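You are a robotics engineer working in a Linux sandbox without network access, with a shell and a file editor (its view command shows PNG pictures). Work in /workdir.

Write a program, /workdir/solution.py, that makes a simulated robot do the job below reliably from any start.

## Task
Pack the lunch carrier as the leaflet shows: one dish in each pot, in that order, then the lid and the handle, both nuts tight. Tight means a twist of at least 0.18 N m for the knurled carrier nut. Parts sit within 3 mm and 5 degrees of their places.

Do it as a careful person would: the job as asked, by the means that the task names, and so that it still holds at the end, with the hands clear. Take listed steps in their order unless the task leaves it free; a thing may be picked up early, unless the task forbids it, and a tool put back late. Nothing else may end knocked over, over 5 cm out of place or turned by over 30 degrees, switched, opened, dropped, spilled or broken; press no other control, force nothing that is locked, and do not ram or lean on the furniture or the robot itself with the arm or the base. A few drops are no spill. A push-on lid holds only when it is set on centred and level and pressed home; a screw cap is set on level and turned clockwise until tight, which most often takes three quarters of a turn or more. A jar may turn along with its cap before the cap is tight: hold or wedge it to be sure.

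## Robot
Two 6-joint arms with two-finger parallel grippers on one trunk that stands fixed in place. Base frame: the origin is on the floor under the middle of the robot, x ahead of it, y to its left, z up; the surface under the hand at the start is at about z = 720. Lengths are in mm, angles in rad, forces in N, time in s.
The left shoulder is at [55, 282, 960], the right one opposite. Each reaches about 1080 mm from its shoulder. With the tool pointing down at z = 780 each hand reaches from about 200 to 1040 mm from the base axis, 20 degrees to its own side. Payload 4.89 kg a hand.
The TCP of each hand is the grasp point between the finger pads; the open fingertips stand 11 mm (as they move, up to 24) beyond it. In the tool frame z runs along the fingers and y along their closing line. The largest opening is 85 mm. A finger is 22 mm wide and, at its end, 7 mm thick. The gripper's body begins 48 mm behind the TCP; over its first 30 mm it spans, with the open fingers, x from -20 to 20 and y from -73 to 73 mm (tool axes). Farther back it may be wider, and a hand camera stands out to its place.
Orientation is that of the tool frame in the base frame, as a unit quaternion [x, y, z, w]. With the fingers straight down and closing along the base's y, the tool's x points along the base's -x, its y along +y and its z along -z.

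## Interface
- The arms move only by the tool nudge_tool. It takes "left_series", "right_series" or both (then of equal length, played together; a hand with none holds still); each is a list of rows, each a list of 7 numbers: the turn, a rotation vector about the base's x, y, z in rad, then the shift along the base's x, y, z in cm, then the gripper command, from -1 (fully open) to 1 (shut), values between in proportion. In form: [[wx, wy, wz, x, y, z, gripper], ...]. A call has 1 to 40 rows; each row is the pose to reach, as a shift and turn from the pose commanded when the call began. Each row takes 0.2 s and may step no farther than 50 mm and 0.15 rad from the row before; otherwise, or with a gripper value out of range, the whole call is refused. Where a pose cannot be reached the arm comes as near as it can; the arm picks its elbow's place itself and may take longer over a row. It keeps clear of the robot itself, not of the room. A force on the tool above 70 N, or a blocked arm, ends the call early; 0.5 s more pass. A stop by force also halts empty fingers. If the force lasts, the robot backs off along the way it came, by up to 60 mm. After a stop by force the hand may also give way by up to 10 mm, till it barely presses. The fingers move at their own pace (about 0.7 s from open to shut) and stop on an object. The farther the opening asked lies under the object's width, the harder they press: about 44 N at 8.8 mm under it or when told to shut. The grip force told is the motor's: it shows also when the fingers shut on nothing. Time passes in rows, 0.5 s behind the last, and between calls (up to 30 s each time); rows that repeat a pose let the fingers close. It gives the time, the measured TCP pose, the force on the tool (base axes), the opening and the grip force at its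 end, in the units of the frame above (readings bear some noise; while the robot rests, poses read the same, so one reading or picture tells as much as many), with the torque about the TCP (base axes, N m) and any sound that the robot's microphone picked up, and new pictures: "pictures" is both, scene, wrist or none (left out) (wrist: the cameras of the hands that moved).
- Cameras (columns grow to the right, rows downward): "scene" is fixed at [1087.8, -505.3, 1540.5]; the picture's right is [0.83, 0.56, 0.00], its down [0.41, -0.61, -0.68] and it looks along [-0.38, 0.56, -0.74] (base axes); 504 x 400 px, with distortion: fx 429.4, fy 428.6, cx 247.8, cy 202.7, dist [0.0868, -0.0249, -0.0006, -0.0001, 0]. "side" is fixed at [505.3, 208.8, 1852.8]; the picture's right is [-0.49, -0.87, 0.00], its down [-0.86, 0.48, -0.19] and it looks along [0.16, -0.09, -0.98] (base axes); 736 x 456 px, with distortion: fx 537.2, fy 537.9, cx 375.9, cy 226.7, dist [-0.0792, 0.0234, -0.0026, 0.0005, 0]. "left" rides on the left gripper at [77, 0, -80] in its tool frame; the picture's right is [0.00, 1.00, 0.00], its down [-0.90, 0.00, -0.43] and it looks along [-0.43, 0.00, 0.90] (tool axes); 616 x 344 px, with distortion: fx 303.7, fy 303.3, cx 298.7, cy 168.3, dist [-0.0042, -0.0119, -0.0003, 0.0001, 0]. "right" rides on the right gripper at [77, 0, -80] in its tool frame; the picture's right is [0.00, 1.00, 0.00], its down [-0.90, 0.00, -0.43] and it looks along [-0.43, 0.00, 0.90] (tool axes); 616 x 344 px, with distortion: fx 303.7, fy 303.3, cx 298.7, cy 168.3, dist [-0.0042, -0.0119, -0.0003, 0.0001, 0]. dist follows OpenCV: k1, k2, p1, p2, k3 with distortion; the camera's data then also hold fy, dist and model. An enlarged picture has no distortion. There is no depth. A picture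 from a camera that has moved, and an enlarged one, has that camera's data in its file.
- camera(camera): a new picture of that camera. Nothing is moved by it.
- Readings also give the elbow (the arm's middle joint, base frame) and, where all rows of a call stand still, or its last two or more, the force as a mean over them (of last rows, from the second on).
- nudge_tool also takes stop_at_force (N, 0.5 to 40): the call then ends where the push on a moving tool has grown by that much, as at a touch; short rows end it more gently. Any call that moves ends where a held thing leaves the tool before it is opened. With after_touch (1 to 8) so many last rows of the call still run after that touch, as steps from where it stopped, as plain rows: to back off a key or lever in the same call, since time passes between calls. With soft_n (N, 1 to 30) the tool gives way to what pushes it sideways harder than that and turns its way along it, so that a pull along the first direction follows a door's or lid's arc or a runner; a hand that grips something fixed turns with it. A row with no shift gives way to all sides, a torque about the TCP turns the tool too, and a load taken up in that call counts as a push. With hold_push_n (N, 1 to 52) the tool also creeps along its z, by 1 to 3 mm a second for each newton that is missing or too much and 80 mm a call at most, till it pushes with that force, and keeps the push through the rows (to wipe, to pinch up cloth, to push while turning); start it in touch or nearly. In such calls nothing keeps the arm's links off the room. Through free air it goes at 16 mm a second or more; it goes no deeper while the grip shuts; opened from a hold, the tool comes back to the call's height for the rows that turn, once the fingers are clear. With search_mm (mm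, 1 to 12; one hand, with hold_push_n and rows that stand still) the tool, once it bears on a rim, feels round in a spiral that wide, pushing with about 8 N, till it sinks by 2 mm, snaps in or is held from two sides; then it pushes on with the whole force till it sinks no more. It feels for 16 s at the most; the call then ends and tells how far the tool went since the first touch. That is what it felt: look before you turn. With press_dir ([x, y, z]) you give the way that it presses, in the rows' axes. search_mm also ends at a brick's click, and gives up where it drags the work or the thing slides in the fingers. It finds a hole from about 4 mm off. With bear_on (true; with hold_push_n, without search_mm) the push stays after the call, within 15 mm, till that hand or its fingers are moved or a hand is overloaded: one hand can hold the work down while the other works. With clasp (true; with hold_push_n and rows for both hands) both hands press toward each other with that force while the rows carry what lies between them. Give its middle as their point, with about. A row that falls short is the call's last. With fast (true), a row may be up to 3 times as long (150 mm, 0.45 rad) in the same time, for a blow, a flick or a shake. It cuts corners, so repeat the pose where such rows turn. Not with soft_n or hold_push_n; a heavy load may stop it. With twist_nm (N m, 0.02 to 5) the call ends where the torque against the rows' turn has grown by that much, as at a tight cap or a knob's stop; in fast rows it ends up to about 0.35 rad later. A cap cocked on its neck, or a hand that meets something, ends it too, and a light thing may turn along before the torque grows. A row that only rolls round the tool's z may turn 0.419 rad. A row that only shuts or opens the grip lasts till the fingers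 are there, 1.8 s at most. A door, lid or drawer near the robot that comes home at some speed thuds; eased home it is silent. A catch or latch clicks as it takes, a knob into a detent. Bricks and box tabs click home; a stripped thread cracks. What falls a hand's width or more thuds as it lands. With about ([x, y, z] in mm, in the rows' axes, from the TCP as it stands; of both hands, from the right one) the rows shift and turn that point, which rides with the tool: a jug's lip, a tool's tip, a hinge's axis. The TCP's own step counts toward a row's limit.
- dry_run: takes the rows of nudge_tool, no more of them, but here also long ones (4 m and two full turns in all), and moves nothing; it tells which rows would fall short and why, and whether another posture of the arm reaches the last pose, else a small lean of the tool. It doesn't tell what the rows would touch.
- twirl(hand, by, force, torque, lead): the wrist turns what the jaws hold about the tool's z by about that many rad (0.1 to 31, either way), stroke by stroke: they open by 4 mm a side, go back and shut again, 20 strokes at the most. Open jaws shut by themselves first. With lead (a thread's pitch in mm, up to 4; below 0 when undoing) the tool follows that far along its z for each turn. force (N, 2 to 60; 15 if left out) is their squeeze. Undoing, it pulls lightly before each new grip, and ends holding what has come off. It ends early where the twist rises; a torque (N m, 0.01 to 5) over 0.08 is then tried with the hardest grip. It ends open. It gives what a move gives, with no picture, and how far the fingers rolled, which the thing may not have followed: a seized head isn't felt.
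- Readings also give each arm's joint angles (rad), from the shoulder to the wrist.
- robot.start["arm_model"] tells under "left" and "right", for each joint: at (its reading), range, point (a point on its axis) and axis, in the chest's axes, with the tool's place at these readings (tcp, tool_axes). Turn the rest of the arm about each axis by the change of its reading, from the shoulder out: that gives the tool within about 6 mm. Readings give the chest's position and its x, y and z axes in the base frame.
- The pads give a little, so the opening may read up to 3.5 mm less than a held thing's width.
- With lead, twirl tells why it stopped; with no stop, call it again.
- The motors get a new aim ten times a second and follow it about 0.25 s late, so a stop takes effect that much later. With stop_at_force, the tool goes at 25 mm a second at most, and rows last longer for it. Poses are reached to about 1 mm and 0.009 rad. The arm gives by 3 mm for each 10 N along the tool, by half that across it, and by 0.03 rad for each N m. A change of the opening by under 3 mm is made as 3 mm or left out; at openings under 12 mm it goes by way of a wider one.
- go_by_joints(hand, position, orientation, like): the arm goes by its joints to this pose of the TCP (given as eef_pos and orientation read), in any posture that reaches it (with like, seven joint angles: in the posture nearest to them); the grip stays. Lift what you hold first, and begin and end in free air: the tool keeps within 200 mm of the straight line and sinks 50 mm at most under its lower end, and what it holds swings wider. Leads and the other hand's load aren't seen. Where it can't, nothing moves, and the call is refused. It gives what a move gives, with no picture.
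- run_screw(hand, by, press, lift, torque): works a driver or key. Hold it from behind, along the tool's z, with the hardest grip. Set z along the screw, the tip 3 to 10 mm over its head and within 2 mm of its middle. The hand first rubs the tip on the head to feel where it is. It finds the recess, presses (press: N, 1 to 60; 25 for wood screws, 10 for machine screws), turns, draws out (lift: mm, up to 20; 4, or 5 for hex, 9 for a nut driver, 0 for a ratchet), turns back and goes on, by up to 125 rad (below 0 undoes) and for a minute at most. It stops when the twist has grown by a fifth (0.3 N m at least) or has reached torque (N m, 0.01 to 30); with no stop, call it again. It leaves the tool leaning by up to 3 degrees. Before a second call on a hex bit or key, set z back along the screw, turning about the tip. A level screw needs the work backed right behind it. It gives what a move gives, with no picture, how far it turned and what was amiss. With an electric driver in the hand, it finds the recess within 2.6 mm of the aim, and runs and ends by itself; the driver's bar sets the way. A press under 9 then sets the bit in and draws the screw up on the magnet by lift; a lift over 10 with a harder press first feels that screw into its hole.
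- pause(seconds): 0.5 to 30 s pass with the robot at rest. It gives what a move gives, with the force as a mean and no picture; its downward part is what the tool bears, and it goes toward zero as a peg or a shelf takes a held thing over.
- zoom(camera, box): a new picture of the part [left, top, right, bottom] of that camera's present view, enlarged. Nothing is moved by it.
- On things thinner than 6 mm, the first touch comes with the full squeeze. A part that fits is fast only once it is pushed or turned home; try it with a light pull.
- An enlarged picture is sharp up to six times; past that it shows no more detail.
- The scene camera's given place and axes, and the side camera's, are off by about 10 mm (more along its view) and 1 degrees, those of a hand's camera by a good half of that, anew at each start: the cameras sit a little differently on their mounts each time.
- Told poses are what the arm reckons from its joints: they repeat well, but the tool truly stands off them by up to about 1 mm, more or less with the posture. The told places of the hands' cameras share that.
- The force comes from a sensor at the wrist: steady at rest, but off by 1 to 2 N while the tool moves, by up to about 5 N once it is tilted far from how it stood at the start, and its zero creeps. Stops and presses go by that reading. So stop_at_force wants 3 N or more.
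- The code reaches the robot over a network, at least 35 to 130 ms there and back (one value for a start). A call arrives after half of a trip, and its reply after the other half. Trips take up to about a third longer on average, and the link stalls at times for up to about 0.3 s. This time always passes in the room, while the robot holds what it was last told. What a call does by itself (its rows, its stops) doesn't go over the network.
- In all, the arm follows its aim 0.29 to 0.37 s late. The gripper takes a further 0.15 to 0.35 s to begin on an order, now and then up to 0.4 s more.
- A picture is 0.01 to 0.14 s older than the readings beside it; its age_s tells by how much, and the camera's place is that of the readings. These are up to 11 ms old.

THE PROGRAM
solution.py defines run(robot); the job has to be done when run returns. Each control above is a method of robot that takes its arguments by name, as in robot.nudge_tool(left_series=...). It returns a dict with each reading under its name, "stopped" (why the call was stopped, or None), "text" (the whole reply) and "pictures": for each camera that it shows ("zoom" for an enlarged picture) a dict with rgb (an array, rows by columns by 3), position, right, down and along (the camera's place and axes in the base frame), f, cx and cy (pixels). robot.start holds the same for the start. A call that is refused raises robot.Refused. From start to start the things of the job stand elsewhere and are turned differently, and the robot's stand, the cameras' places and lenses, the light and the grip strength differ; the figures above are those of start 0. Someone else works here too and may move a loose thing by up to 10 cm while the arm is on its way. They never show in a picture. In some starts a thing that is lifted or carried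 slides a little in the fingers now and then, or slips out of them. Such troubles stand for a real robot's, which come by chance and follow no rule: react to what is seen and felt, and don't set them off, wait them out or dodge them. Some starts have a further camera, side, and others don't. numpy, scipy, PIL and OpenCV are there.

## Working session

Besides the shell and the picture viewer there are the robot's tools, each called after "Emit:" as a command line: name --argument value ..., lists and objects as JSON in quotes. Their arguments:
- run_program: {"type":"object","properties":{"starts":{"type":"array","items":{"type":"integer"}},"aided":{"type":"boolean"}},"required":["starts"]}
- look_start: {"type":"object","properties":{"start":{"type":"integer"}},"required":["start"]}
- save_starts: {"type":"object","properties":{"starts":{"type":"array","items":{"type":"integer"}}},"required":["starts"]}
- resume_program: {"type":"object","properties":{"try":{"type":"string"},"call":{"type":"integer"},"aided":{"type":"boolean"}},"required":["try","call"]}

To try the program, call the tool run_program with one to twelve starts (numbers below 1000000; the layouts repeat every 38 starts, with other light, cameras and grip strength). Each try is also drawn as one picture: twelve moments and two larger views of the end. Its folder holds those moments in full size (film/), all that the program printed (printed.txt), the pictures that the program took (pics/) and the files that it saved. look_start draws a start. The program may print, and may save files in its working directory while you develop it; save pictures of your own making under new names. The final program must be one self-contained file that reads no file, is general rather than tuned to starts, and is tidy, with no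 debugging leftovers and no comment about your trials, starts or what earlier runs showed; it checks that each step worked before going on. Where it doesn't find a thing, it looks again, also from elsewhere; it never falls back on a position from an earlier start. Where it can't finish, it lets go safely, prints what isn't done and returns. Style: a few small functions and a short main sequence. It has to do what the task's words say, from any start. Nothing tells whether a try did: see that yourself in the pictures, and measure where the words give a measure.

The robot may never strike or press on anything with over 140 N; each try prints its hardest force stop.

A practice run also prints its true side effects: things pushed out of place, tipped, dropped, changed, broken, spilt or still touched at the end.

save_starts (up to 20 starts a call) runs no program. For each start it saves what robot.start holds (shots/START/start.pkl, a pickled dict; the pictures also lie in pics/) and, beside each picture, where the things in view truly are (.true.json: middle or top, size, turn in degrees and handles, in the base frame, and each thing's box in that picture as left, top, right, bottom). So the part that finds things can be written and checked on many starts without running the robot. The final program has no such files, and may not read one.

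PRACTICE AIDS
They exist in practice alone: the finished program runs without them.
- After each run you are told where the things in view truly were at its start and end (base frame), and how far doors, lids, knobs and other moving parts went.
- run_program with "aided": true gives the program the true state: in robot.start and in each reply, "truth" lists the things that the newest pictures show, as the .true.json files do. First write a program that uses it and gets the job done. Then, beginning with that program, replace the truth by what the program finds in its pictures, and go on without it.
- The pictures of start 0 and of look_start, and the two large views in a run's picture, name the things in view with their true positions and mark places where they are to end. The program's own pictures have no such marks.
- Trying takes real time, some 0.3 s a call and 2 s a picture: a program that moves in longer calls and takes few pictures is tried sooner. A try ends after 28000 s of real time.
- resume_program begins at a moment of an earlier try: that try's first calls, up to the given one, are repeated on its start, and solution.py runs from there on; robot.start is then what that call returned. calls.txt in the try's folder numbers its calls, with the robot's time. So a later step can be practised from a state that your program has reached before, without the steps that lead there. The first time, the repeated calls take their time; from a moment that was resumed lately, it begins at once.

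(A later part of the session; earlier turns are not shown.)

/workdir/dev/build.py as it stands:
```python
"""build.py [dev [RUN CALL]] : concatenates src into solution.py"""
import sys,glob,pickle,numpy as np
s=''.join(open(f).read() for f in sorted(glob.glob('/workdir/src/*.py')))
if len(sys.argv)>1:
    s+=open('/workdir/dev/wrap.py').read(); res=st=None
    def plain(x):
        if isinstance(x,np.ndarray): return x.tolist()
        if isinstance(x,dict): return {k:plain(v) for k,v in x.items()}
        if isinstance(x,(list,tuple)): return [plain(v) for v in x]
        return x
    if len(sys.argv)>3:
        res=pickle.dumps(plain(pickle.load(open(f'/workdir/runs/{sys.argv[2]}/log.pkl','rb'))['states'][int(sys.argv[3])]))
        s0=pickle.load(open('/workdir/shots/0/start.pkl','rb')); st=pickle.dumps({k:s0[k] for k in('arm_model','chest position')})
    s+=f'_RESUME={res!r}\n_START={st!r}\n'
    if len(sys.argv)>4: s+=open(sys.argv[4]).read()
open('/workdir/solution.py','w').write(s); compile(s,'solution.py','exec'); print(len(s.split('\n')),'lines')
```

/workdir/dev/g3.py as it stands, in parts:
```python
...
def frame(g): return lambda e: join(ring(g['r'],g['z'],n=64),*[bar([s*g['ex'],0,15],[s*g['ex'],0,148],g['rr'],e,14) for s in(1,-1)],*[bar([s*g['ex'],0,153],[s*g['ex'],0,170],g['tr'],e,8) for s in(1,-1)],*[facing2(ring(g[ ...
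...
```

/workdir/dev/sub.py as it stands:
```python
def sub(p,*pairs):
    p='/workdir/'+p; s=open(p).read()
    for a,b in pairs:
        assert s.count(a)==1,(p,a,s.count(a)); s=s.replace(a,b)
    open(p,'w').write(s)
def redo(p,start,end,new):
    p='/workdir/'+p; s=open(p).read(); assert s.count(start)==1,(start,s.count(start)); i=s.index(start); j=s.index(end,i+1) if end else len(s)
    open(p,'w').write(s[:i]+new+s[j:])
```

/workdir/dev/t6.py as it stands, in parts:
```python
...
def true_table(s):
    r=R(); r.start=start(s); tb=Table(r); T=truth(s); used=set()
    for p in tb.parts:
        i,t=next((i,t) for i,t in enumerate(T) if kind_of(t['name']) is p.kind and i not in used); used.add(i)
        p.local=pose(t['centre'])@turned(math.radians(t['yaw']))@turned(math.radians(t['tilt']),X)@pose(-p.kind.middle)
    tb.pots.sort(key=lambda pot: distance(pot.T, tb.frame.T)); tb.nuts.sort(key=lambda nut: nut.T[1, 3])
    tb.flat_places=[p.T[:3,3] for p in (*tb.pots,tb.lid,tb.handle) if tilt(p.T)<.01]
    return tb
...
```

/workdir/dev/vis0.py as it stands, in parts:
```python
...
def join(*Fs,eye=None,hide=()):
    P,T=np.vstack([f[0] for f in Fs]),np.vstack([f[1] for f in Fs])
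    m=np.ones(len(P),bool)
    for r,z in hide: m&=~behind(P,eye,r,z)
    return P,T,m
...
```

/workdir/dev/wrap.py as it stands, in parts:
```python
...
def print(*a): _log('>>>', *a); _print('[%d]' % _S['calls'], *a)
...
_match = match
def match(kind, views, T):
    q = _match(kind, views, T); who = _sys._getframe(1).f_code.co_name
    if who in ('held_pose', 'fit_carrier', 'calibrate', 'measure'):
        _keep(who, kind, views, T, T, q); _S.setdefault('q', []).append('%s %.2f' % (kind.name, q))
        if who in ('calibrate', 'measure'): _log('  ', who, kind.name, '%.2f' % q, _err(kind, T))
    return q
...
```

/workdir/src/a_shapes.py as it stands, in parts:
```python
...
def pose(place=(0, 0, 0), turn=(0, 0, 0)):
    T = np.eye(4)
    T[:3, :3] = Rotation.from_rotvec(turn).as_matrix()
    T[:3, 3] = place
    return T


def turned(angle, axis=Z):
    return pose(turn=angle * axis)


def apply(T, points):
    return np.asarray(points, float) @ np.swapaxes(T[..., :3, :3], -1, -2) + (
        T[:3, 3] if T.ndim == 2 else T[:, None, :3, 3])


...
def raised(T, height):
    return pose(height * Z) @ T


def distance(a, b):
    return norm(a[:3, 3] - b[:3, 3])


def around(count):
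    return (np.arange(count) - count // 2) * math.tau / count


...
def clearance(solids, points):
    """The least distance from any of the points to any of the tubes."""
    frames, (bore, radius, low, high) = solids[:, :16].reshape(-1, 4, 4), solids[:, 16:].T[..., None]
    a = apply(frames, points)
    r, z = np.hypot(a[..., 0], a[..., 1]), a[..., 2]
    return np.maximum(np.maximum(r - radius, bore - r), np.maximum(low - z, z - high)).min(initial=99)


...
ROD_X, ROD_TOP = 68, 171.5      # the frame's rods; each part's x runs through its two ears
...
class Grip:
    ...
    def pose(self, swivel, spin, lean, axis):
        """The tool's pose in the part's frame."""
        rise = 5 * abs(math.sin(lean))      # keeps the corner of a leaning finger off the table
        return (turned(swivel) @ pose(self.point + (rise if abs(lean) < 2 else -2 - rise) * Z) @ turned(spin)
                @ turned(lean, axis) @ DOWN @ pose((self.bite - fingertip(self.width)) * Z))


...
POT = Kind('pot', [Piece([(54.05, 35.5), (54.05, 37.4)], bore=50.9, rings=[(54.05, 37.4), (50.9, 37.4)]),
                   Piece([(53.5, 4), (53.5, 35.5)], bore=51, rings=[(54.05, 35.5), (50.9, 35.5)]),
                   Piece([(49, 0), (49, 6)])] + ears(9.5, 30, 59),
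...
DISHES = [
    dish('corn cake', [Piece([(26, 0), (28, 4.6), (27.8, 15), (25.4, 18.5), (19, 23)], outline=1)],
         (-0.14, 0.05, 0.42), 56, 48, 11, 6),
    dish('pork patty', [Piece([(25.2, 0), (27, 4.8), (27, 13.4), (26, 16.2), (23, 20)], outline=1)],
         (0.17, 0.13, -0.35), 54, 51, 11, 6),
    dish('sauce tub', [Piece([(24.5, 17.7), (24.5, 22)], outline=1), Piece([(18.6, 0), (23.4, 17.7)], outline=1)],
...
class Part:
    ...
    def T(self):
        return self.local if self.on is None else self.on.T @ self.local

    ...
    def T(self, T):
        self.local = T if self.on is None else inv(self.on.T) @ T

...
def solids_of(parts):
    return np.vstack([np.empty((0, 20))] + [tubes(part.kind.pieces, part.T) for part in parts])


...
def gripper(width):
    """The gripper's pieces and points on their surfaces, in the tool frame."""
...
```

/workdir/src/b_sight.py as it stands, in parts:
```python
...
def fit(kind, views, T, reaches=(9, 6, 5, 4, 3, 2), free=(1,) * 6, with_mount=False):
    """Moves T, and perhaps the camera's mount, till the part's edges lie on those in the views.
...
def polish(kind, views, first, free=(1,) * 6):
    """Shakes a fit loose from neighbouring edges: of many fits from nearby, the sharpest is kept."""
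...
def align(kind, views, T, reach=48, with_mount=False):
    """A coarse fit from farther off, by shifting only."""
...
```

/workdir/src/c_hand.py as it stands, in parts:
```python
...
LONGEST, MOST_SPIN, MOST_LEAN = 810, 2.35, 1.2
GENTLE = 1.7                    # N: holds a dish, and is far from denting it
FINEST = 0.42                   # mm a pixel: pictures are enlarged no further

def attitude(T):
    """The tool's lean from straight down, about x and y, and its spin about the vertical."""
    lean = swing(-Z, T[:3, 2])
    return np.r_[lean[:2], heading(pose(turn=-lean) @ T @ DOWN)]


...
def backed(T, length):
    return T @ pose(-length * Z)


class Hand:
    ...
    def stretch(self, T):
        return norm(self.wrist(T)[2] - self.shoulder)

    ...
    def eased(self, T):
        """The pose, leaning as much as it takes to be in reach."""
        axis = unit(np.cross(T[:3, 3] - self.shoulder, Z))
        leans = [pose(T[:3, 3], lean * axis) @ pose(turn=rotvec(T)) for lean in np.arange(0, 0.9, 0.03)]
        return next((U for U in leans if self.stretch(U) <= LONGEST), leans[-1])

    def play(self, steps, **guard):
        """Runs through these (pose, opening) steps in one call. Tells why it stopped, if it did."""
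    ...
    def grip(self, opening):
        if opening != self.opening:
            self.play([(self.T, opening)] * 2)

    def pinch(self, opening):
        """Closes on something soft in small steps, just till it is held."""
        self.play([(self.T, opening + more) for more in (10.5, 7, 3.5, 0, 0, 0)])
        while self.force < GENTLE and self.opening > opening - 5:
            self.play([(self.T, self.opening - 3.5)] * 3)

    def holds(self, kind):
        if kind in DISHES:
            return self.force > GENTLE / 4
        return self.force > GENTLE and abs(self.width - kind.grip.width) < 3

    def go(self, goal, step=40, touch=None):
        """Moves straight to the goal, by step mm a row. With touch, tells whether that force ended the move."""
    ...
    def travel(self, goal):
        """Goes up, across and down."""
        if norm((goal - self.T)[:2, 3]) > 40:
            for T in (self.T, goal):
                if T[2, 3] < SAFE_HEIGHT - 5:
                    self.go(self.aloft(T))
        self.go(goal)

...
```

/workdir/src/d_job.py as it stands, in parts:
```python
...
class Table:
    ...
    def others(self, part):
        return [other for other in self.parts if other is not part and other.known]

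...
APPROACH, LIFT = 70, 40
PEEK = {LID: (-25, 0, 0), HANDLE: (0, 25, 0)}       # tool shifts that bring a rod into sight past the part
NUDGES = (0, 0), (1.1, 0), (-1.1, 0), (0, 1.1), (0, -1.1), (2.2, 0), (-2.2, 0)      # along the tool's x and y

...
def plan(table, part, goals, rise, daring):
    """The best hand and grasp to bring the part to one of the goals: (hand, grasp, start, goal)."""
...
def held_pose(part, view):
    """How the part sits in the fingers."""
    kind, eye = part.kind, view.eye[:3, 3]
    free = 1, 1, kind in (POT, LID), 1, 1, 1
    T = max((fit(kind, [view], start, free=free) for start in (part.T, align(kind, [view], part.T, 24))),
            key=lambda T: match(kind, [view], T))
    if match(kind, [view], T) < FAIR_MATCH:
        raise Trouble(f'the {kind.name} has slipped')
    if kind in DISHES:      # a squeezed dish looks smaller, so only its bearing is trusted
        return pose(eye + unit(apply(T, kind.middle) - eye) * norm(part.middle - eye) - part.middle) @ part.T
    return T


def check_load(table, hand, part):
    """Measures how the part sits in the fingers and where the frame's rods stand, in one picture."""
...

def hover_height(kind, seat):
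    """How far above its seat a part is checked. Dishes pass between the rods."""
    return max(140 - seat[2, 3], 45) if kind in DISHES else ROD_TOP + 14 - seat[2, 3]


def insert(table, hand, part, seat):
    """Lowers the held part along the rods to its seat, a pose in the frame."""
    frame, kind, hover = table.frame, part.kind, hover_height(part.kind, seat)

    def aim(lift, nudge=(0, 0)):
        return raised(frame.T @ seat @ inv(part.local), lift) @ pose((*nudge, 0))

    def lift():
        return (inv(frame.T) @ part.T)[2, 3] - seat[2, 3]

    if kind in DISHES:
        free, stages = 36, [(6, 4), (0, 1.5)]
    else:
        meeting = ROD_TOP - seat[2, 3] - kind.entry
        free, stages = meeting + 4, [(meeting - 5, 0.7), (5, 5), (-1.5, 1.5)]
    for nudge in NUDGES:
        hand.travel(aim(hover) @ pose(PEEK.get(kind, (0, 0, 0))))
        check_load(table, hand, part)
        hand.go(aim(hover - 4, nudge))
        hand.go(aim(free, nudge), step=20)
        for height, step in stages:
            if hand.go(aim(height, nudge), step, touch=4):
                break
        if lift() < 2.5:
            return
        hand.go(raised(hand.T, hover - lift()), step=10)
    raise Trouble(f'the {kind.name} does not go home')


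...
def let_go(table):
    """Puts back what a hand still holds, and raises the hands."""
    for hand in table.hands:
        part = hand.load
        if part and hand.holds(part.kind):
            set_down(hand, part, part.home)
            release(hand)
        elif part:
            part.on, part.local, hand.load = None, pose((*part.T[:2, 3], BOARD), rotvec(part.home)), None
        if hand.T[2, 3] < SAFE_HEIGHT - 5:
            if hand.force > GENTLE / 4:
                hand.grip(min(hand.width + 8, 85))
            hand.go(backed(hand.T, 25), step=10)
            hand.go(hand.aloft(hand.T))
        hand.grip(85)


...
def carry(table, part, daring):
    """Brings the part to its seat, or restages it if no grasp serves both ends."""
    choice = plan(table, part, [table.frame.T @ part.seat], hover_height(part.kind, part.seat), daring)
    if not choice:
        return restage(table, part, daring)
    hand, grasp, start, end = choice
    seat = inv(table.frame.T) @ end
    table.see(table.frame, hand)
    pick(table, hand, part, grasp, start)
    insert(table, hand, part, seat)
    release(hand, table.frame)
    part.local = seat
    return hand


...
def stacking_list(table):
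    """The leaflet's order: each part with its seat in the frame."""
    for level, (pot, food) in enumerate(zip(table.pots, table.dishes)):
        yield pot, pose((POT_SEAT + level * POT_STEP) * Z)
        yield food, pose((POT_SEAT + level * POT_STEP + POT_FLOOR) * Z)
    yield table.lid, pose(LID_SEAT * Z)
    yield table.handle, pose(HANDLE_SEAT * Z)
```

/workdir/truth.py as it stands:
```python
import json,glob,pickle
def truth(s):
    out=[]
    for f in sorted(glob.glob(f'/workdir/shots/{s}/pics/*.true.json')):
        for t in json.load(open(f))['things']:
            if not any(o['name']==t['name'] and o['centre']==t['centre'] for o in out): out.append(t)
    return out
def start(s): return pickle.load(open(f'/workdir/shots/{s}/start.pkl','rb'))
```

```bash
cd /workdir; cat dev/t6.py; grep -n "PLAN\|>>>" runs/019_start19/log.txt | cut -c1-200 | head; python - <<'E'
import sys; sys.path.insert(0,'dev')
from truth import truth
for s in (19,25):
    print(s,[(t['name'][-8:],t['centre'],t['yaw'],t['tilt']) for t in truth(s)])
E
```

```text
exec(open('/workdir/dev/lib.py').read())
from truth import start
class R: pass
def true_table(s):
    r=R(); r.start=start(s); tb=Table(r); T=truth(s); used=set()
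    for p in tb.parts:
        i,t=next((i,t) for i,t in enumerate(T) if kind_of(t['name']) is p.kind and i not in used); used.add(i)
        p.local=pose(t['centre'])@turned(math.radians(t['yaw']))@turned(math.radians(t['tilt']),X)@pose(-p.kind.middle)
    tb.pots.sort(key=lambda pot: distance(pot.T, tb.frame.T)); tb.nuts.sort(key=lambda nut: nut.T[1, 3])
    tb.flat_places=[p.T[:3,3] for p in (*tb.pots,tb.lid,tb.handle) if tilt(p.T)<.01]
    return tb
if __name__=='__main__':
  for s in map(int,sys.argv[1:]):
    tb=true_table(s); out=[]; t0=time.time()
    for part,seat in [*stacking_list(tb),*((n,pose((s*math.copysign(68,tb.frame.T[1,0]),0,160))) for n,s in zip(tb.nuts,(-1,1)))]:
        c=plan(tb,part,[tb.frame.T@seat],hover_height(part.kind,seat),0)
        out.append(part.kind.name[:3]+':'+('%s%.1f/%.1f'%(c[0].side[0],norm(attitude(c[2]@c[1])[:2]),norm(attitude(c[3]@c[1])[:2])) if c else 'NONE'))
        part.T=tb.frame.T@seat
    print(s,*out,'%.0fs'%(time.time()-t0),flush=True)
19:[  98   147 p43] PLAN pot 1 ('left', array([-0.2 , -0.  , -1.55]), array([-0.2 , -0.  , -1.55])) 0.2s
30:[ 137   215 p53] PLAN corn cake 1 None 1.1s
31:[ 137   215 p53] PLAN corn cake 1 ('left', array([-0.32, -0.32, -0.79]), array([ 0.  , -0.45,  0.  ])) 1.0s
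39:[ 166   265 p60] PLAN corn cake 1 None 0.7s
40:[ 166   265 p60] PLAN corn cake 1 ('left', array([-0.01, -0.06,  0.  ]), array([ 0. , -0.1,  0. ])) 1.0s
48:[ 193   308 p67] PLAN corn cake 1 None 0.7s
49:[ 193   308 p67] PLAN corn cake 1 ('left', array([ 0. , -0.1,  0. ]), array([ 0. , -0.1,  0. ])) 1.0s
56:[ 220   351 p74] PLAN corn cake 1 None 0.7s
57:[ 220   351 p74] PLAN corn cake 1 ('left', array([ 0. , -0.1,  0. ]), array([ 0. , -0.1,  0. ])) 1.1s
65:[ 247   395 p81] PLAN corn cake 1 None 0.7s
19 [('er frame', [903.0, -16.0, 816.0], -89.0, 0), ('rier pot', [921.0, 159.0, 749.0], -89.0, 0), ('orn cake', [734.0, -320.0, 741.0], -69.0, 4), ('rier pot', [777.0, 156.0, 749.0], -89.0, 0), ('rk patty', [731.0, -438.0, 741.0], 35.0, 0), ('rier pot', [967.0, 384.0, 749.0], 47.0, 0), ('auce tub', [869.0, -325.0, 745.0], -172.0, 0), ('rier pot', [765.0, 373.0, 749.0], -92.0, 0), ('mel flan', [875.0, -444.0, 744.0], -46.0, 0), ('rier lid', [784.0, -184.0, 744.0], -89.0, 0), ('r handle', [768.0, -19.0, 760.0], -89.0, 0), ('rier nut', [935.0, -140.0, 738.0], 81.0, 0), ('rier nut', [931.0, -189.0, 738.0], 54.0, 0), ('ving mat', [860.0, -362.0, 732.0], -89.0, 0), ('ch board', [853.0, -17.0, 725.0], -89.0, 0)]
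25 [('er frame', [856.0, 61.0, 816.0], -90.0, 0), ('rier pot', [897.0, 220.0, 749.0], 3.0, 0), ('orn cake', [838.0, -208.0, 744.0], -77.0, 0), ('rier pot', [709.0, 217.0, 749.0], 177.0, 0), ('rk patty', [841.0, -325.0, 745.0], -103.0, 0), ('rier pot', [945.0, 422.0, 749.0], 164.0, 0), ('auce tub', [651.0, -314.0, 737.0], -21.0, 21), ('rier pot', [695.0, 441.0, 749.0], -110.0, 0), ('mel flan', [844.0, -111.0, 740.0], 19.0, 0), ('rier lid', [735.0, -104.0, 744.0], -90.0, 0), ('r handle', [721.0, 61.0, 760.0], -90.0, 0), ('rier nut', [912.0, -151.0, 738.0], 68.0, 0), ('rier nut', [915.0, -55.0, 738.0], 155.0, 0), ('ving mat', [808.0, -284.0, 732.0], -90.0, 0), ('ch board', [806.0, 61.0, 725.0], -90.0, 0)]
```

View /workdir/runs/019_start19/pics/000_scene.png

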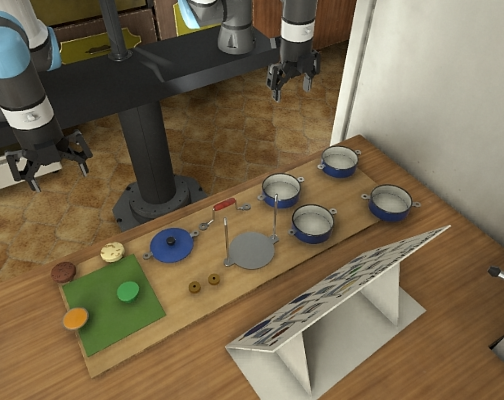

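```bash
cd /workdir/dev; cat > t22.py <<'E'
from t6 import *
for s in (19,25):
  tb=true_table(s); L=list(stacking_list(tb)); L[0][0].T=tb.frame.T@L[0][1]; part,seat=L[1]; kind=part.kind
  sol=solids_of([o for o in tb.others(part) if distance(o.T,tb.frame.T)<380])
  for hand in tb.hands:
    for lean in (0,-.1,-.2,-.3,.1):
        grasp=kind.grip.pose(0,0,lean,Y); row=[]
        for a in around(24):
            at=tb.frame.T@seat@turned(a)@grasp
            if abs(attitude(at)[2])>2.35: continue
            pts=gripper(kind.grip.loose)[1]; sw=np.vstack([apply(backed(at,l),pts) for l in (0,35,70)])
            row.append((attitude(at)[2],max(hand.stretch(backed(at,70)),hand.stretch(raised(at,128))),clearance(sol,sw[sw[:,2]<955])))
        print(s,hand.side,lean,' '.join('%.1f:%d/%d'%r for r in sorted(row)))
E
python t22.py
```

```text
19 left 0 -2.3:858/5 -2.1:858/5 -1.8:858/1 -1.6:858/2 -1.3:858/1 -1.0:858/5 -0.8:858/5 -0.5:858/5 -0.2:858/0 0.0:858/0 0.3:858/0 0.5:858/5 0.8:858/5 1.1:858/5 1.3:858/1 1.6:858/2 1.9:858/1 2.1:858/5
19 left -0.1 -2.3:866/5 -2.1:859/5 -1.8:852/1 -1.6:845/0 -1.3:839/1 -1.0:835/5 -0.8:832/5 -0.5:831/-1 -0.2:831/-1 0.0:834/0 0.3:838/-1 0.5:843/-1 0.8:850/5 1.1:857/5 1.3:864/1 1.6:871/0 1.9:876/1 2.1:881/5
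19 left -0.2 -2.3:875/0 -2.1:861/-1 -1.8:846/-1 -1.6:833/-1 -1.3:821/-1 -1.0:812/-1 -0.8:807/0 -0.5:804/-1 -0.2:806/-1 0.0:811/0 0.3:819/-1 0.5:830/-1 0.8:842/0 1.1:856/-1 1.3:870/-1 1.6:884/-1 1.9:895/-1 2.1:906/-1
19 left -0.3 -2.3:884/-1 -2.1:863/-1 -1.8:841/0 -1.6:821/-1 -1.3:804/0 -1.0:791/-1 -0.8:782/-1 -0.5:779/-1 -0.2:782/0 0.0:789/0 0.3:801/0 0.5:817/-1 0.8:835/-1 1.1:856/-1 1.3:877/0 1.6:898/-1 1.9:919/0 2.1:935/-1
19 left 0.1 -2.3:850/5 -2.1:857/5 -1.8:864/-1 -1.6:871/0 -1.3:876/-1 -1.0:881/5 -0.8:884/5 -0.5:885/-1 -0.2:885/-1 0.0:882/0 0.3:878/-1 0.5:872/-1 0.8:866/5 1.1:859/5 1.3:852/-1 1.6:845/0 1.9:839/-1 2.1:835/5
19 right 0 -2.3:843/5 -2.1:843/5 -1.8:843/1 -1.6:843/2 -1.3:843/1 -1.0:843/5 -0.8:843/5 -0.5:843/5 -0.2:843/0 0.0:843/0 0.3:843/0 0.5:843/5 0.8:843/5 1.1:843/5 1.3:843/1 1.6:843/2 1.9:843/1 2.1:843/5
19 right -0.1 -2.3:869/5 -2.1:866/5 -1.8:861/1 -1.6:855/0 -1.3:848/1 -1.0:841/5 -0.8:834/5 -0.5:828/-1 -0.2:823/-1 0.0:819/0 0.3:817/-1 0.5:817/-1 0.8:818/5 1.1:822/5 1.3:826/1 1.6:833/0 1.9:839/1 2.1:847/5
19 right -0.2 -2.3:897/0 -2.1:889/-1 -1.8:878/-1 -1.6:866/-1 -1.3:853/-1 -1.0:839/-1 -0.8:825/0 -0.5:813/-1 -0.2:802/-1 0.0:795/0 0.3:791/-1 0.5:790/-1 0.8:794/0 1.1:800/-1 1.3:810/-1 1.6:822/-1 1.9:836/-1 2.1:850/-1
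19 right -0.3 -2.3:929/-1 -2.1:917/-1 -1.8:900/0 -1.6:878/-1 -1.3:857/0 -1.0:837/-1 -0.8:816/-1 -0.5:798/-1 -0.2:783/0 0.0:772/0 0.3:766/0 0.5:765/-1 0.8:770/-1 1.1:779/-1 1.3:794/0 1.6:812/-1 1.9:832/0 2.1:854/-1
19 right 0.1 -2.3:818/5 -2.1:822/5 -1.8:826/-1 -1.6:833/0 -1.3:839/-1 -1.0:847/5 -0.8:854/5 -0.5:860/-1 -0.2:865/-1 0.0:869/0 0.3:871/-1 0.5:871/-1 0.8:869/5 1.1:866/5 1.3:861/-1 1.6:855/0 1.9:848/-1 2.1:841/5
25 left 0 -2.1:783/5 -1.8:783/1 -1.6:783/2 -1.3:783/1 -1.0:783/5 -0.8:783/5 -0.5:783/5 -0.3:783/0 0.0:783/0 0.3:783/0 0.5:783/5 0.8:783/5 1.0:783/5 1.3:783/1 1.6:783/2 1.8:783/1 2.1:783/5
25 left -0.1 -2.1:786/5 -1.8:779/1 -1.6:772/0 -1.3:766/1 -1.0:761/5 -0.8:758/5 -0.5:756/-1 -0.3:756/-1 0.0:758/0 0.3:762/-1 0.5:767/-1 0.8:773/5 1.0:780/5 1.3:787/1 1.6:794/0 1.8:800/1 2.1:805/5
25 left -0.2 -2.1:790/-1 -1.8:776/-1 -1.6:762/-1 -1.3:749/-1 -1.0:740/-1 -0.8:733/0 -0.5:730/-1 -0.3:730/-1 0.0:734/0 0.3:741/-1 0.5:752/-1 0.8:764/0 1.0:778/-1 1.3:792/-1 1.6:805/-1 1.8:818/-1 2.1:828/-1
25 left -0.3 -2.1:794/-1 -1.8:772/0 -1.6:752/-1 -1.3:733/0 -1.0:719/-1 -0.8:709/-1 -0.5:704/-1 -0.3:705/0 0.0:711/0 0.3:722/0 0.5:737/-1 0.8:755/-1 1.0:775/-1 1.3:796/0 1.6:817/-1 1.8:838/0 2.1:856/-1
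25 left 0.1 -2.1:780/5 -1.8:787/-1 -1.6:794/0 -1.3:800/-1 -1.0:805/5 -0.8:809/5 -0.5:810/-1 -0.3:810/-1 0.0:808/0 0.3:805/-1 0.5:799/-1 0.8:793/5 1.0:786/5 1.3:779/-1 1.6:772/0 1.8:766/-1 2.1:761/5
25 right 0 -2.1:839/5 -1.8:839/1 -1.6:839/2 -1.3:839/1 -1.0:839/5 -0.8:839/5 -0.5:839/5 -0.3:839/0 0.0:839/0 0.3:839/0 0.5:839/5 0.8:839/5 1.0:839/5 1.3:839/1 1.6:839/2 1.8:839/1 2.1:839/5
25 right -0.1 -2.1:863/5 -1.8:859/1 -1.6:853/0 -1.3:846/1 -1.0:839/5 -0.8:832/5 -0.5:826/-1 -0.3:820/-1 0.0:816/0 0.3:813/-1 0.5:812/-1 0.8:813/5 1.0:815/5 1.3:820/1 1.6:825/0 1.8:832/1 2.1:839/5
25 right -0.2 -2.1:889/-1 -1.8:878/-1 -1.6:867/-1 -1.3:854/-1 -1.0:840/-1 -0.8:826/0 -0.5:813/-1 -0.3:802/-1 0.0:793/0 0.3:788/-1 0.5:786/-1 0.8:787/0 1.0:792/-1 1.3:801/-1 1.6:812/-1 1.8:825/-1 2.1:839/-1
25 right -0.3 -2.1:919/-1 -1.8:903/0 -1.6:883/-1 -1.3:862/0 -1.0:841/-1 -0.8:820/-1 -0.5:801/-1 -0.3:785/0 0.0:772/0 0.3:764/0 0.5:761/-1 0.8:763/-1 1.0:770/-1 1.3:782/0 1.6:799/-1 1.8:819/0 2.1:840/-1
25 right 0.1 -2.1:815/5 -1.8:820/-1 -1.6:825/0 -1.3:832/-1 -1.0:839/5 -0.8:846/5 -0.5:853/-1 -0.3:858/-1 0.0:863/0 0.3:866/-1 0.5:867/-1 0.8:866/5 1.0:863/5 1.3:859/-1 1.6:853/0 1.8:846/-1 2.1:839/5
```

```bash
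cd /workdir; PYTHONPATH=dev python - <<'E'
from sub import *
sub('src/a_shapes.py',("bore=51, rings=[(54.05, 35.5), (50.9, 35.5)]),","bore=51, rings=[(54.05, 35.5), (50.9, 35.5)], weight=0.6),"),
 ("(-0.14, 0.05, 0.42), 56, 48, 11, 6)","(-0.14, 0.05, 0.42), 56, 49.5, 11, 6)"))
redo('src/c_hand.py','    def pinch(','    def holds(','''    def pinch(self, opening):
        """Closes on something soft by single small steps, since fingers that come at speed dent it."""
        for steps in (3, 2, 1, 0, -1):
            if steps >= 0 or self.force < GENTLE:
                self.play([(self.T, opening + steps * FINGER_STEP)] * 5)

''')
sub('src/c_hand.py',("GENTLE = 1.7                    # N: holds a dish, and is far from denting it\n","GENTLE = 1.3                    # N: holds a dish, and is far from denting it\nFINGER_STEP = 3.1               # about the least that the opening can change by\n"),
 ("return self.force > GENTLE / 4","return self.force > GENTLE / 3"))
sub('src/d_job.py',("if hand.force > GENTLE / 4:","if hand.force > GENTLE / 3:"),
("""    T = max((fit(kind, [view], start, free=free) for start in (part.T, align(kind, [view], part.T, 24))),
            key=lambda T: match(kind, [view], T))
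""","""    T = max((fit(kind, [view], start, free=free) for start in (part.T, align(kind, [view], part.T, 24))),
            key=lambda T: match(kind, [view], T))
    if kind.eared:
        T = polish(kind, [view], T, free)
"""),
('''    """How far above its seat a part is checked. Dishes pass between the rods."""
    return max(140 - seat[2, 3], 45) if kind in DISHES else ROD_TOP + 14 - seat[2, 3]
''','''    """How far above its seat a part is checked."""
    return ROD_TOP + 14 - seat[2, 3]
'''),('def hover_height(kind, seat):','def hover_height(seat):'),
("frame, kind, hover = table.frame, part.kind, hover_height(part.kind, seat)","frame, kind, hover = table.frame, part.kind, hover_height(seat)"),
("""        hand.travel(aim(hover) @ pose(PEEK.get(kind, (0, 0, 0))))
        check_load(table, hand, part)
        hand.go(aim(hover - 4, nudge))
""","""        hand.travel(hand.eased(aim(hover) @ pose(PEEK.get(kind, (0, 0, 0)))))
        check_load(table, hand, part)
        hand.go(hand.eased(aim(hover - 4, nudge)))
"""),
("        hand.go(raised(hand.T, hover - lift()), step=10)\n","        hand.go(hand.eased(raised(hand.T, hover - lift())), step=10)\n"),
("    choice = plan(table, part, [table.frame.T @ part.seat], hover_height(part.kind, part.seat), daring)\n",
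 "    rise = LIFT if part.kind in DISHES else hover_height(part.seat)      # a dish may lean on its way down\n    choice = plan(table, part, [table.frame.T @ part.seat], rise, daring)\n"),
("NUDGES = (0, 0), (1.1, 0), (-1.1, 0), (0, 1.1), (0, -1.1), (2.2, 0), (-2.2, 0) ","NUDGES = (0, 0), (1.1, 0), (-1.1, 0), (0, 1.1), (0, -1.1), (2.2, 0), (-2.2, 0) "))
sub('dev/t6.py',("hover_height(part.kind,seat)","LIFT if part.kind in DISHES else hover_height(seat)"))
sub('dev/wrap.py',("def match(kind, views, T):\n    q = _match(kind, views, T)","def match(kind, views, T, *a):\n    q = _match(kind, views, T, *a)"))
E
cd dev; (python t6.py $(seq 0 18) > /tmp/p.txt & python t6.py $(seq 19 37) > /tmp/q.txt; wait); cat /tmp/p.txt /tmp/q.txt
```

```text
0 pot:l0.0/0.0 cor:r0.0/0.0 pot:l0.0/0.0 por:r0.0/0.0 pot:l0.3/0.3 sau:l0.2/0.0 pot:l0.3/0.3 fla:r0.1/0.0 lid:l0.0/0.0 han:l0.0/0.0 nut:r0.0/0.0 nut:r0.1/0.1 16s
1 pot:l0.0/0.0 cor:r0.0/0.0 pot:l0.0/0.0 por:r0.0/0.0 pot:l0.1/0.1 sau:r0.0/0.0 pot:l0.4/0.3 fla:r0.0/0.0 lid:l0.0/0.0 han:r0.0/0.0 nut:r0.0/0.0 nut:l0.3/0.0 11s
2 pot:l0.0/0.0 cor:r0.1/0.1 pot:l0.0/0.0 por:r0.1/0.1 pot:l0.1/0.1 sau:r0.1/0.1 pot:l0.0/0.0 fla:r0.0/0.1 lid:r0.2/0.2 han:r0.2/0.2 nut:r0.1/0.1 nut:l0.3/0.3 7s
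3 pot:l0.0/0.0 cor:r0.1/0.1 pot:l0.0/0.0 por:l0.0/0.0 pot:l0.3/0.3 sau:r0.2/0.2 pot:l0.3/0.3 fla:l0.1/0.0 lid:l0.0/0.0 han:l0.0/0.0 nut:r0.1/0.1 nut:l0.0/0.0 11s
4 pot:l0.0/0.0 cor:r0.0/0.0 pot:l0.0/0.0 por:r0.0/0.0 pot:l0.0/0.0 sau:r0.0/0.0 pot:l0.1/0.1 fla:r0.0/0.0 lid:r0.0/0.0 han:r0.0/0.0 nut:r0.0/0.0 nut:r0.1/0.1 10s
5 pot:l0.0/0.0 cor:r0.0/0.0 pot:l0.0/0.0 por:r0.0/0.0 pot:l0.3/0.2 sau:r0.0/0.0 pot:l0.3/0.3 fla:l0.3/0.0 lid:l0.0/0.0 han:l0.0/0.0 nut:r0.0/0.0 nut:r0.0/0.0 12s
6 pot:l0.0/0.0 cor:r0.2/0.1 pot:l0.0/0.0 por:r0.3/0.1 pot:l0.0/0.0 sau:r0.1/0.1 pot:l0.2/0.1 fla:r0.1/0.1 lid:r0.2/0.2 han:r0.2/0.2 nut:r0.1/0.1 nut:r0.4/0.4 8s
7 pot:l0.0/0.0 cor:r0.1/0.0 pot:l0.0/0.0 por:r0.0/0.0 pot:l0.3/0.3 sau:r0.0/0.0 pot:l0.0/0.0 fla:r0.1/0.1 lid:l0.0/0.0 han:l0.0/0.0 nut:r0.0/0.0 nut:r0.4/0.5 10s
8 pot:l0.2/0.0 cor:r0.2/0.1 pot:l0.0/0.0 por:r0.1/0.1 pot:l0.3/0.3 sau:l0.0/0.0 pot:l0.2/0.0 fla:l0.0/0.0 lid:l0.0/0.0 han:l0.0/0.0 nut:r0.0/0.0 nut:l0.1/0.1 14s
9 pot:l0.0/0.0 cor:r0.0/0.0 pot:l0.0/0.0 por:r0.0/0.0 pot:l0.2/0.2 sau:r0.0/0.0 pot:l0.3/0.3 fla:r0.0/0.0 lid:l0.0/0.0 han:l0.0/0.0 nut:r0.0/0.0 nut:r0.1/0.1 16s
10 pot:l0.0/0.0 cor:r0.0/0.0 pot:l0.0/0.0 por:r0.1/0.0 pot:l0.3/0.3 sau:r0.0/0.0 pot:l0.2/0.0 fla:r0.0/0.0 lid:l0.0/0.0 han:l0.0/0.0 nut:r0.0/0.0 nut:r0.1/0.1 14s
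11 pot:l0.0/0.0 cor:r0.0/0.0 pot:l0.0/0.0 por:r0.0/0.0 pot:l0.3/0.3 sau:r0.0/0.0 pot:l0.3/0.3 fla:r0.0/0.0 lid:l0.0/0.0 han:l0.0/0.0 nut:r0.0/0.0 nut:r0.4/0.4 12s
12 pot:l0.0/0.0 cor:r0.0/0.0 pot:l0.0/0.0 por:r0.0/0.0 pot:l0.1/0.1 sau:l0.4/0.0 pot:l0.4/0.3 fla:r0.0/0.0 lid:r0.0/0.0 han:r0.0/0.0 nut:r0.0/0.0 nut:r0.1/0.1 10s
13 pot:l0.0/0.0 cor:r0.0/0.0 pot:l0.0/0.0 por:r0.0/0.0 pot:l0.2/0.0 sau:r0.0/0.0 pot:l0.0/0.0 fla:r0.0/0.0 lid:r0.0/0.0 han:r0.0/0.0 nut:r0.0/0.0 nut:l0.3/0.3 13s
14 pot:l0.2/0.1 cor:r0.0/0.0 pot:l0.0/0.0 por:r0.0/0.0 pot:l0.2/0.2 sau:r0.1/0.1 pot:l0.3/0.3 fla:r0.1/0.1 lid:r0.1/0.1 han:l0.1/0.2 nut:r0.1/0.1 nut:r0.3/0.3 10s
15 pot:l0.0/0.0 cor:r0.1/0.1 pot:l0.0/0.0 por:r0.1/0.1 pot:l0.2/0.2 sau:r0.2/0.2 pot:l0.3/0.3 fla:r0.2/0.2 lid:l0.1/0.1 han:l0.2/0.2 nut:r0.5/0.5 nut:l0.6/0.6 9s
16 pot:l0.0/0.0 cor:r0.4/0.1 pot:l0.0/0.0 por:l0.0/0.0 pot:l0.0/0.0 sau:r0.4/0.2 pot:l0.3/0.3 fla:l0.3/0.0 lid:l0.0/0.0 han:l0.0/0.0 nut:r0.2/0.2 nut:l0.1/0.1 10s
17 pot:l0.0/0.0 cor:l0.4/0.0 pot:l0.0/0.0 por:r0.1/0.1 pot:l0.1/0.1 sau:r0.1/0.1 pot:l0.3/0.3 fla:r0.0/0.1 lid:l0.1/0.1 han:l0.5/0.4 nut:r0.4/0.4 nut:l0.3/0.3 8s
18 pot:l0.0/0.0 cor:r0.0/0.0 pot:l0.0/0.0 por:r0.0/0.0 pot:l0.3/0.3 sau:l0.2/0.0 pot:l0.3/0.3 fla:r0.0/0.0 lid:l0.0/0.0 han:l0.0/0.0 nut:r0.9/0.2 nut:r0.1/0.1 12s
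19 pot:l0.2/0.2 cor:r0.2/0.1 pot:r0.1/0.1 por:r0.1/0.1 pot:l0.3/0.3 sau:r0.2/0.2 pot:l0.2/0.2 fla:r0.3/0.3 lid:r0.3/0.3 han:r0.3/0.3 nut:r0.3/0.3 nut:r0.6/0.6 7s
20 pot:l0.0/0.0 cor:r0.0/0.0 pot:l0.0/0.0 por:r0.0/0.0 pot:l0.3/0.3 sau:r0.2/0.0 pot:l0.0/0.0 fla:r0.0/0.0 lid:l0.0/0.0 han:l0.0/0.0 nut:r0.0/0.0 nut:r0.1/0.1 12s
21 pot:l0.0/0.0 cor:r0.0/0.0 pot:l0.0/0.0 por:r0.0/0.0 pot:l0.0/0.0 sau:r0.0/0.0 pot:l0.0/0.0 fla:r0.5/0.0 lid:r0.0/0.0 han:r0.0/0.0 nut:r0.0/0.0 nut:l0.3/0.3 7s
22 pot:l0.0/0.0 cor:r0.0/0.0 pot:l0.0/0.0 por:r0.0/0.0 pot:l0.3/0.3 sau:l0.1/0.0 pot:l0.0/0.0 fla:r0.1/0.1 lid:l0.0/0.0 han:l0.0/0.0 nut:r0.0/0.0 nut:r0.1/0.3 10s
23 pot:l0.0/0.0 cor:r0.0/0.0 pot:l0.0/0.0 por:r0.0/0.0 pot:l0.0/0.0 sau:r0.2/0.0 pot:l0.0/0.0 fla:r0.0/0.0 lid:r0.0/0.0 han:r0.0/0.0 nut:r0.0/0.0 nut:r0.1/0.1 11s
24 pot:l0.1/0.1 cor:r0.0/0.0 pot:l0.0/0.0 por:r0.0/0.0 pot:l0.2/0.2 sau:r0.2/0.1 pot:l0.3/0.3 fla:r0.1/0.1 lid:l0.1/0.1 han:l0.2/0.2 nut:r0.2/0.0 nut:r0.4/0.4 9s
25 pot:l0.0/0.0 cor:r0.1/0.1 pot:l0.0/0.0 por:r0.1/0.1 pot:l0.0/0.0 sau:r0.3/0.2 pot:l0.3/0.3 fla:r0.2/0.2 lid:l0.1/0.1 han:l0.1/0.1 nut:r0.2/0.2 nut:r0.6/0.6 8s
26 pot:l0.0/0.0 cor:r0.0/0.0 pot:l0.0/0.0 por:r0.0/0.0 pot:l0.2/0.2 sau:r0.0/0.0 pot:l0.4/0.3 fla:r0.0/0.0 lid:l0.0/0.0 han:l0.0/0.0 nut:r0.0/0.0 nut:r0.1/0.1 12s
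27 pot:l0.0/0.0 cor:r0.1/0.1 pot:l0.0/0.0 por:r0.1/0.1 pot:l0.3/0.3 sau:r0.2/0.2 pot:l0.2/0.2 fla:r0.2/0.2 lid:l0.1/0.1 han:l0.0/0.1 nut:r0.2/0.2 nut:l0.6/0.6 8s
28 pot:l0.0/0.0 cor:r0.0/0.0 pot:l0.0/0.0 por:r0.0/0.0 pot:l0.1/0.1 sau:r0.1/0.1 pot:l0.2/0.0 fla:r0.4/0.1 lid:r0.1/0.1 han:r0.2/0.2 nut:r0.2/0.2 nut:r0.3/0.3 8s
29 pot:l0.0/0.0 cor:r0.1/0.0 pot:l0.0/0.0 por:r0.4/0.0 pot:l0.2/0.2 sau:r0.0/0.0 pot:l0.1/0.1 fla:r0.0/0.0 lid:l0.0/0.0 han:l0.0/0.0 nut:r0.0/0.0 nut:l0.2/0.2 11s
30 pot:l0.1/0.1 cor:r0.1/0.1 pot:l0.0/0.0 por:r0.3/0.1 pot:l0.1/0.1 sau:r0.1/0.1 pot:l0.3/0.3 fla:r0.1/0.1 lid:r0.2/0.2 han:r0.2/0.2 nut:r0.1/0.1 nut:r0.4/0.4 9s
31 pot:l0.0/0.0 cor:r0.0/0.0 pot:l0.0/0.0 por:r0.0/0.0 pot:l0.0/0.0 sau:r1.0/0.3 pot:l0.0/0.0 fla:r0.0/0.0 lid:l0.0/0.0 han:l0.0/0.0 nut:r0.0/0.0 nut:r0.1/0.1 12s
32 pot:l0.0/0.0 cor:r0.0/0.0 pot:l0.0/0.0 por:r0.0/0.0 pot:l0.0/0.0 sau:r0.2/0.0 pot:l0.2/0.0 fla:r0.0/0.0 lid:r0.0/0.0 han:l0.1/0.1 nut:r0.2/0.8 nut:r0.3/0.3 12s
33 pot:l0.0/0.0 cor:NONE pot:l0.0/0.0 por:r0.1/0.1 pot:l0.3/0.3 sau:r0.2/0.2 pot:l0.0/0.0 fla:r0.2/0.2 lid:l0.0/0.0 han:l0.0/0.0 nut:r0.2/0.2 nut:r0.4/0.4 9s
34 pot:l0.0/0.0 cor:r0.1/0.1 pot:l0.0/0.0 por:r0.3/0.1 pot:l0.0/0.0 sau:l0.3/0.1 pot:l0.3/0.3 fla:l0.1/0.1 lid:l0.0/0.0 han:l0.0/0.0 nut:r0.2/0.2 nut:l0.2/0.2 14s
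35 pot:l0.0/0.0 cor:r0.1/0.1 pot:l0.0/0.0 por:r0.1/0.1 pot:l0.3/0.3 sau:r0.2/0.2 pot:l0.3/0.3 fla:r0.3/0.2 lid:l0.1/0.1 han:l0.1/0.1 nut:r0.6/1.0 nut:l0.6/0.6 8s
36 pot:l0.0/0.0 cor:r0.3/0.1 pot:l0.0/0.0 por:r0.1/0.1 pot:l0.3/0.3 sau:r0.2/0.2 pot:l0.3/0.3 fla:l0.1/0.0 lid:l0.0/0.0 han:l0.0/0.0 nut:r0.1/0.1 nut:l0.3/0.3 13s
37 pot:l0.0/0.0 cor:r0.0/0.0 pot:l0.0/0.0 por:r0.0/0.0 pot:l0.0/0.0 sau:r0.2/0.0 pot:l0.3/0.3 fla:r0.0/0.0 lid:l0.0/0.0 han:l0.0/0.0 nut:r0.0/0.0 nut:r0.1/0.1 12s
```

```bash
cd /workdir/runs; for d in 006_* 019_*; do echo $d $(stat -c '%y' $d/solution.py | cut -c12-19) $(stat -c '%y' $d/printed.txt | cut -c12-19) $(ls -t $d/pics | head -1 | xargs -I{} stat -c '%y' $d/pics/{} | cut -c12-19) $(ls -tr $d/pics | head -1 | xargs -I{} stat -c '%y' $d/pics/{} | cut -c12-19) $(tail -1 $d/calls.txt); done; nproc; python - <<'E'
import sys; sys.path.insert(0,'/workdir/dev')
from truth import truth
for s in range(38):
    T=truth(s); print(s,[ (t['centre'][:2],t['yaw']) for t in T if 'frame' in t['name']],[(t['name'][-6:],t['tilt']) for t in T if t['tilt']>5])
E
```

```text
006_start0 00:38:35 00:38:36 00:00:00 00:00:00 96 135.6 s nudge_tool
006_start10 00:38:43 00:38:43 00:00:00 00:00:00 96 135.8 s nudge_tool
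006_start17 00:39:19 00:42:03 00:00:00 00:00:00 96 130.3 s nudge_tool
006_start18 00:39:10 00:39:11 00:00:00 00:00:00 96 130.7 s nudge_tool
006_start21 00:38:43 00:41:37 00:00:00 00:00:00 96 134.8 s nudge_tool
006_start31 00:39:19 00:39:19 00:00:00 00:00:00 96 136.1 s nudge_tool
006_start32 00:38:44 00:38:44 00:00:00 00:00:00 96 126.4 s nudge_tool
006_start35 00:39:21 00:41:57 00:00:00 00:00:00 96 128.0 s nudge_tool
019_start15 08:30:09 10:00:35 00:00:00 00:00:00 1245 2063.4 s nudge_tool
019_start17 08:30:09 10:06:06 00:00:00 00:00:00 1494 2510.3 s nudge_tool
019_start19 08:30:09 08:44:44 00:00:00 00:00:00 456 740.5 s nudge_tool
019_start35 08:30:09 08:37:21 00:00:00 00:00:00 296 413.4 s nudge_tool
2
0 [([749.0, 70.0], -88.0)] [('ce tub', 9), ('l flan', 6)]
1 [([790.0, -1.0], -89.0)] [('er pot', 12), ('er nut', 16)]
2 [([855.0, -7.0], -90.0)] [('n cake', 6), ('l flan', 7)]
3 [([796.0, 131.0], -91.0)] [('l flan', 6)]
4 [([812.0, -23.0], -92.0)] []
5 [([755.0, -7.0], -90.0)] [('er pot', 11), ('l flan', 19)]
6 [([855.0, -7.0], -90.0)] [(' patty', 25), ('er pot', 11)]
7 [([810.0, 45.0], -92.0)] []
8 [([755.0, 143.0], -90.0)] [('er pot', 11), ('n cake', 8), ('er pot', 11)]
9 [([759.0, 23.0], -88.0)] []
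10 [([755.0, -7.0], -90.0)] [(' patty', 7), ('er pot', 11)]
11 [([810.0, 30.0], -89.0)] []
12 [([794.0, -33.0], -90.0)] [('ce tub', 24), ('er pot', 11)]
13 [([790.0, -76.0], -90.0)] [('er pot', 11)]
14 [([842.0, -2.0], -89.0)] [('er pot', 11), ('l flan', 6)]
15 [([850.0, 32.0], -92.0)] [('er nut', 55)]
16 [([806.0, 151.0], -88.0)] [('n cake', 22), ('ce tub', 24), ('l flan', 20)]
17 [([839.0, 30.0], -2.0)] [('n cake', 21), ('l flan', 7)]
18 [([755.0, 43.0], -90.0)] [('ce tub', 10), ('er pot', 10), ('er nut', 61)]
19 [([903.0, -16.0], -89.0)] []
20 [([758.0, 47.0], -91.0)] [('ce tub', 12)]
21 [([798.0, -55.0], -91.0)] [('l flan', 30)]
22 [([791.0, 63.0], -90.0)] [('ce tub', 7), ('er nut', 16)]
23 [([801.0, -51.0], -91.0)] [('ce tub', 9)]
24 [([827.0, 24.0], -98.0)] [('ce tub', 8), ('er nut', 14)]
25 [([856.0, 61.0], -90.0)] [('ce tub', 21)]
26 [([762.0, 26.0], -89.0)] [('er pot', 11)]
27 [([853.0, 44.0], -92.0)] [('n cake', 10)]
28 [([846.0, -5.0], -90.0)] [('er pot', 11), ('l flan', 29)]
29 [([755.0, -7.0], -90.0)] [('n cake', 6), (' patty', 21)]
30 [([860.0, -9.0], -93.0)] [(' patty', 22)]
31 [([753.0, 41.0], -92.0)] [('ce tub', 72)]
32 [([807.0, 0.0], -89.0)] [('ce tub', 9), ('er pot', 11), ('er nut', 41)]
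33 [([805.0, 93.0], -90.0)] [('n cake', 23), ('ce tub', 22)]
34 [([813.0, 102.0], -88.0)] [(' patty', 20), ('ce tub', 21)]
35 [([840.0, 45.0], -89.0)] [('l flan', 23), ('er nut', 90)]
36 [([800.0, 118.0], -89.0)] [('n cake', 21), ('l flan', 6)]
37 [([800.0, 22.0], -91.0)] [('ce tub', 9)]
```

```bash
cd /workdir; sed -i 's/for steps in (3, 2, 1, 0, -1):/for steps in (4, 3, 2, 1, 0, -1):/' src/c_hand.py
python dev/build.py dev; free -g
```

```text
1370 lines
               total        used        free      shared  buff/cache   available
Mem:               3           0           3           0           0           3
Swap:              0           0           0
```

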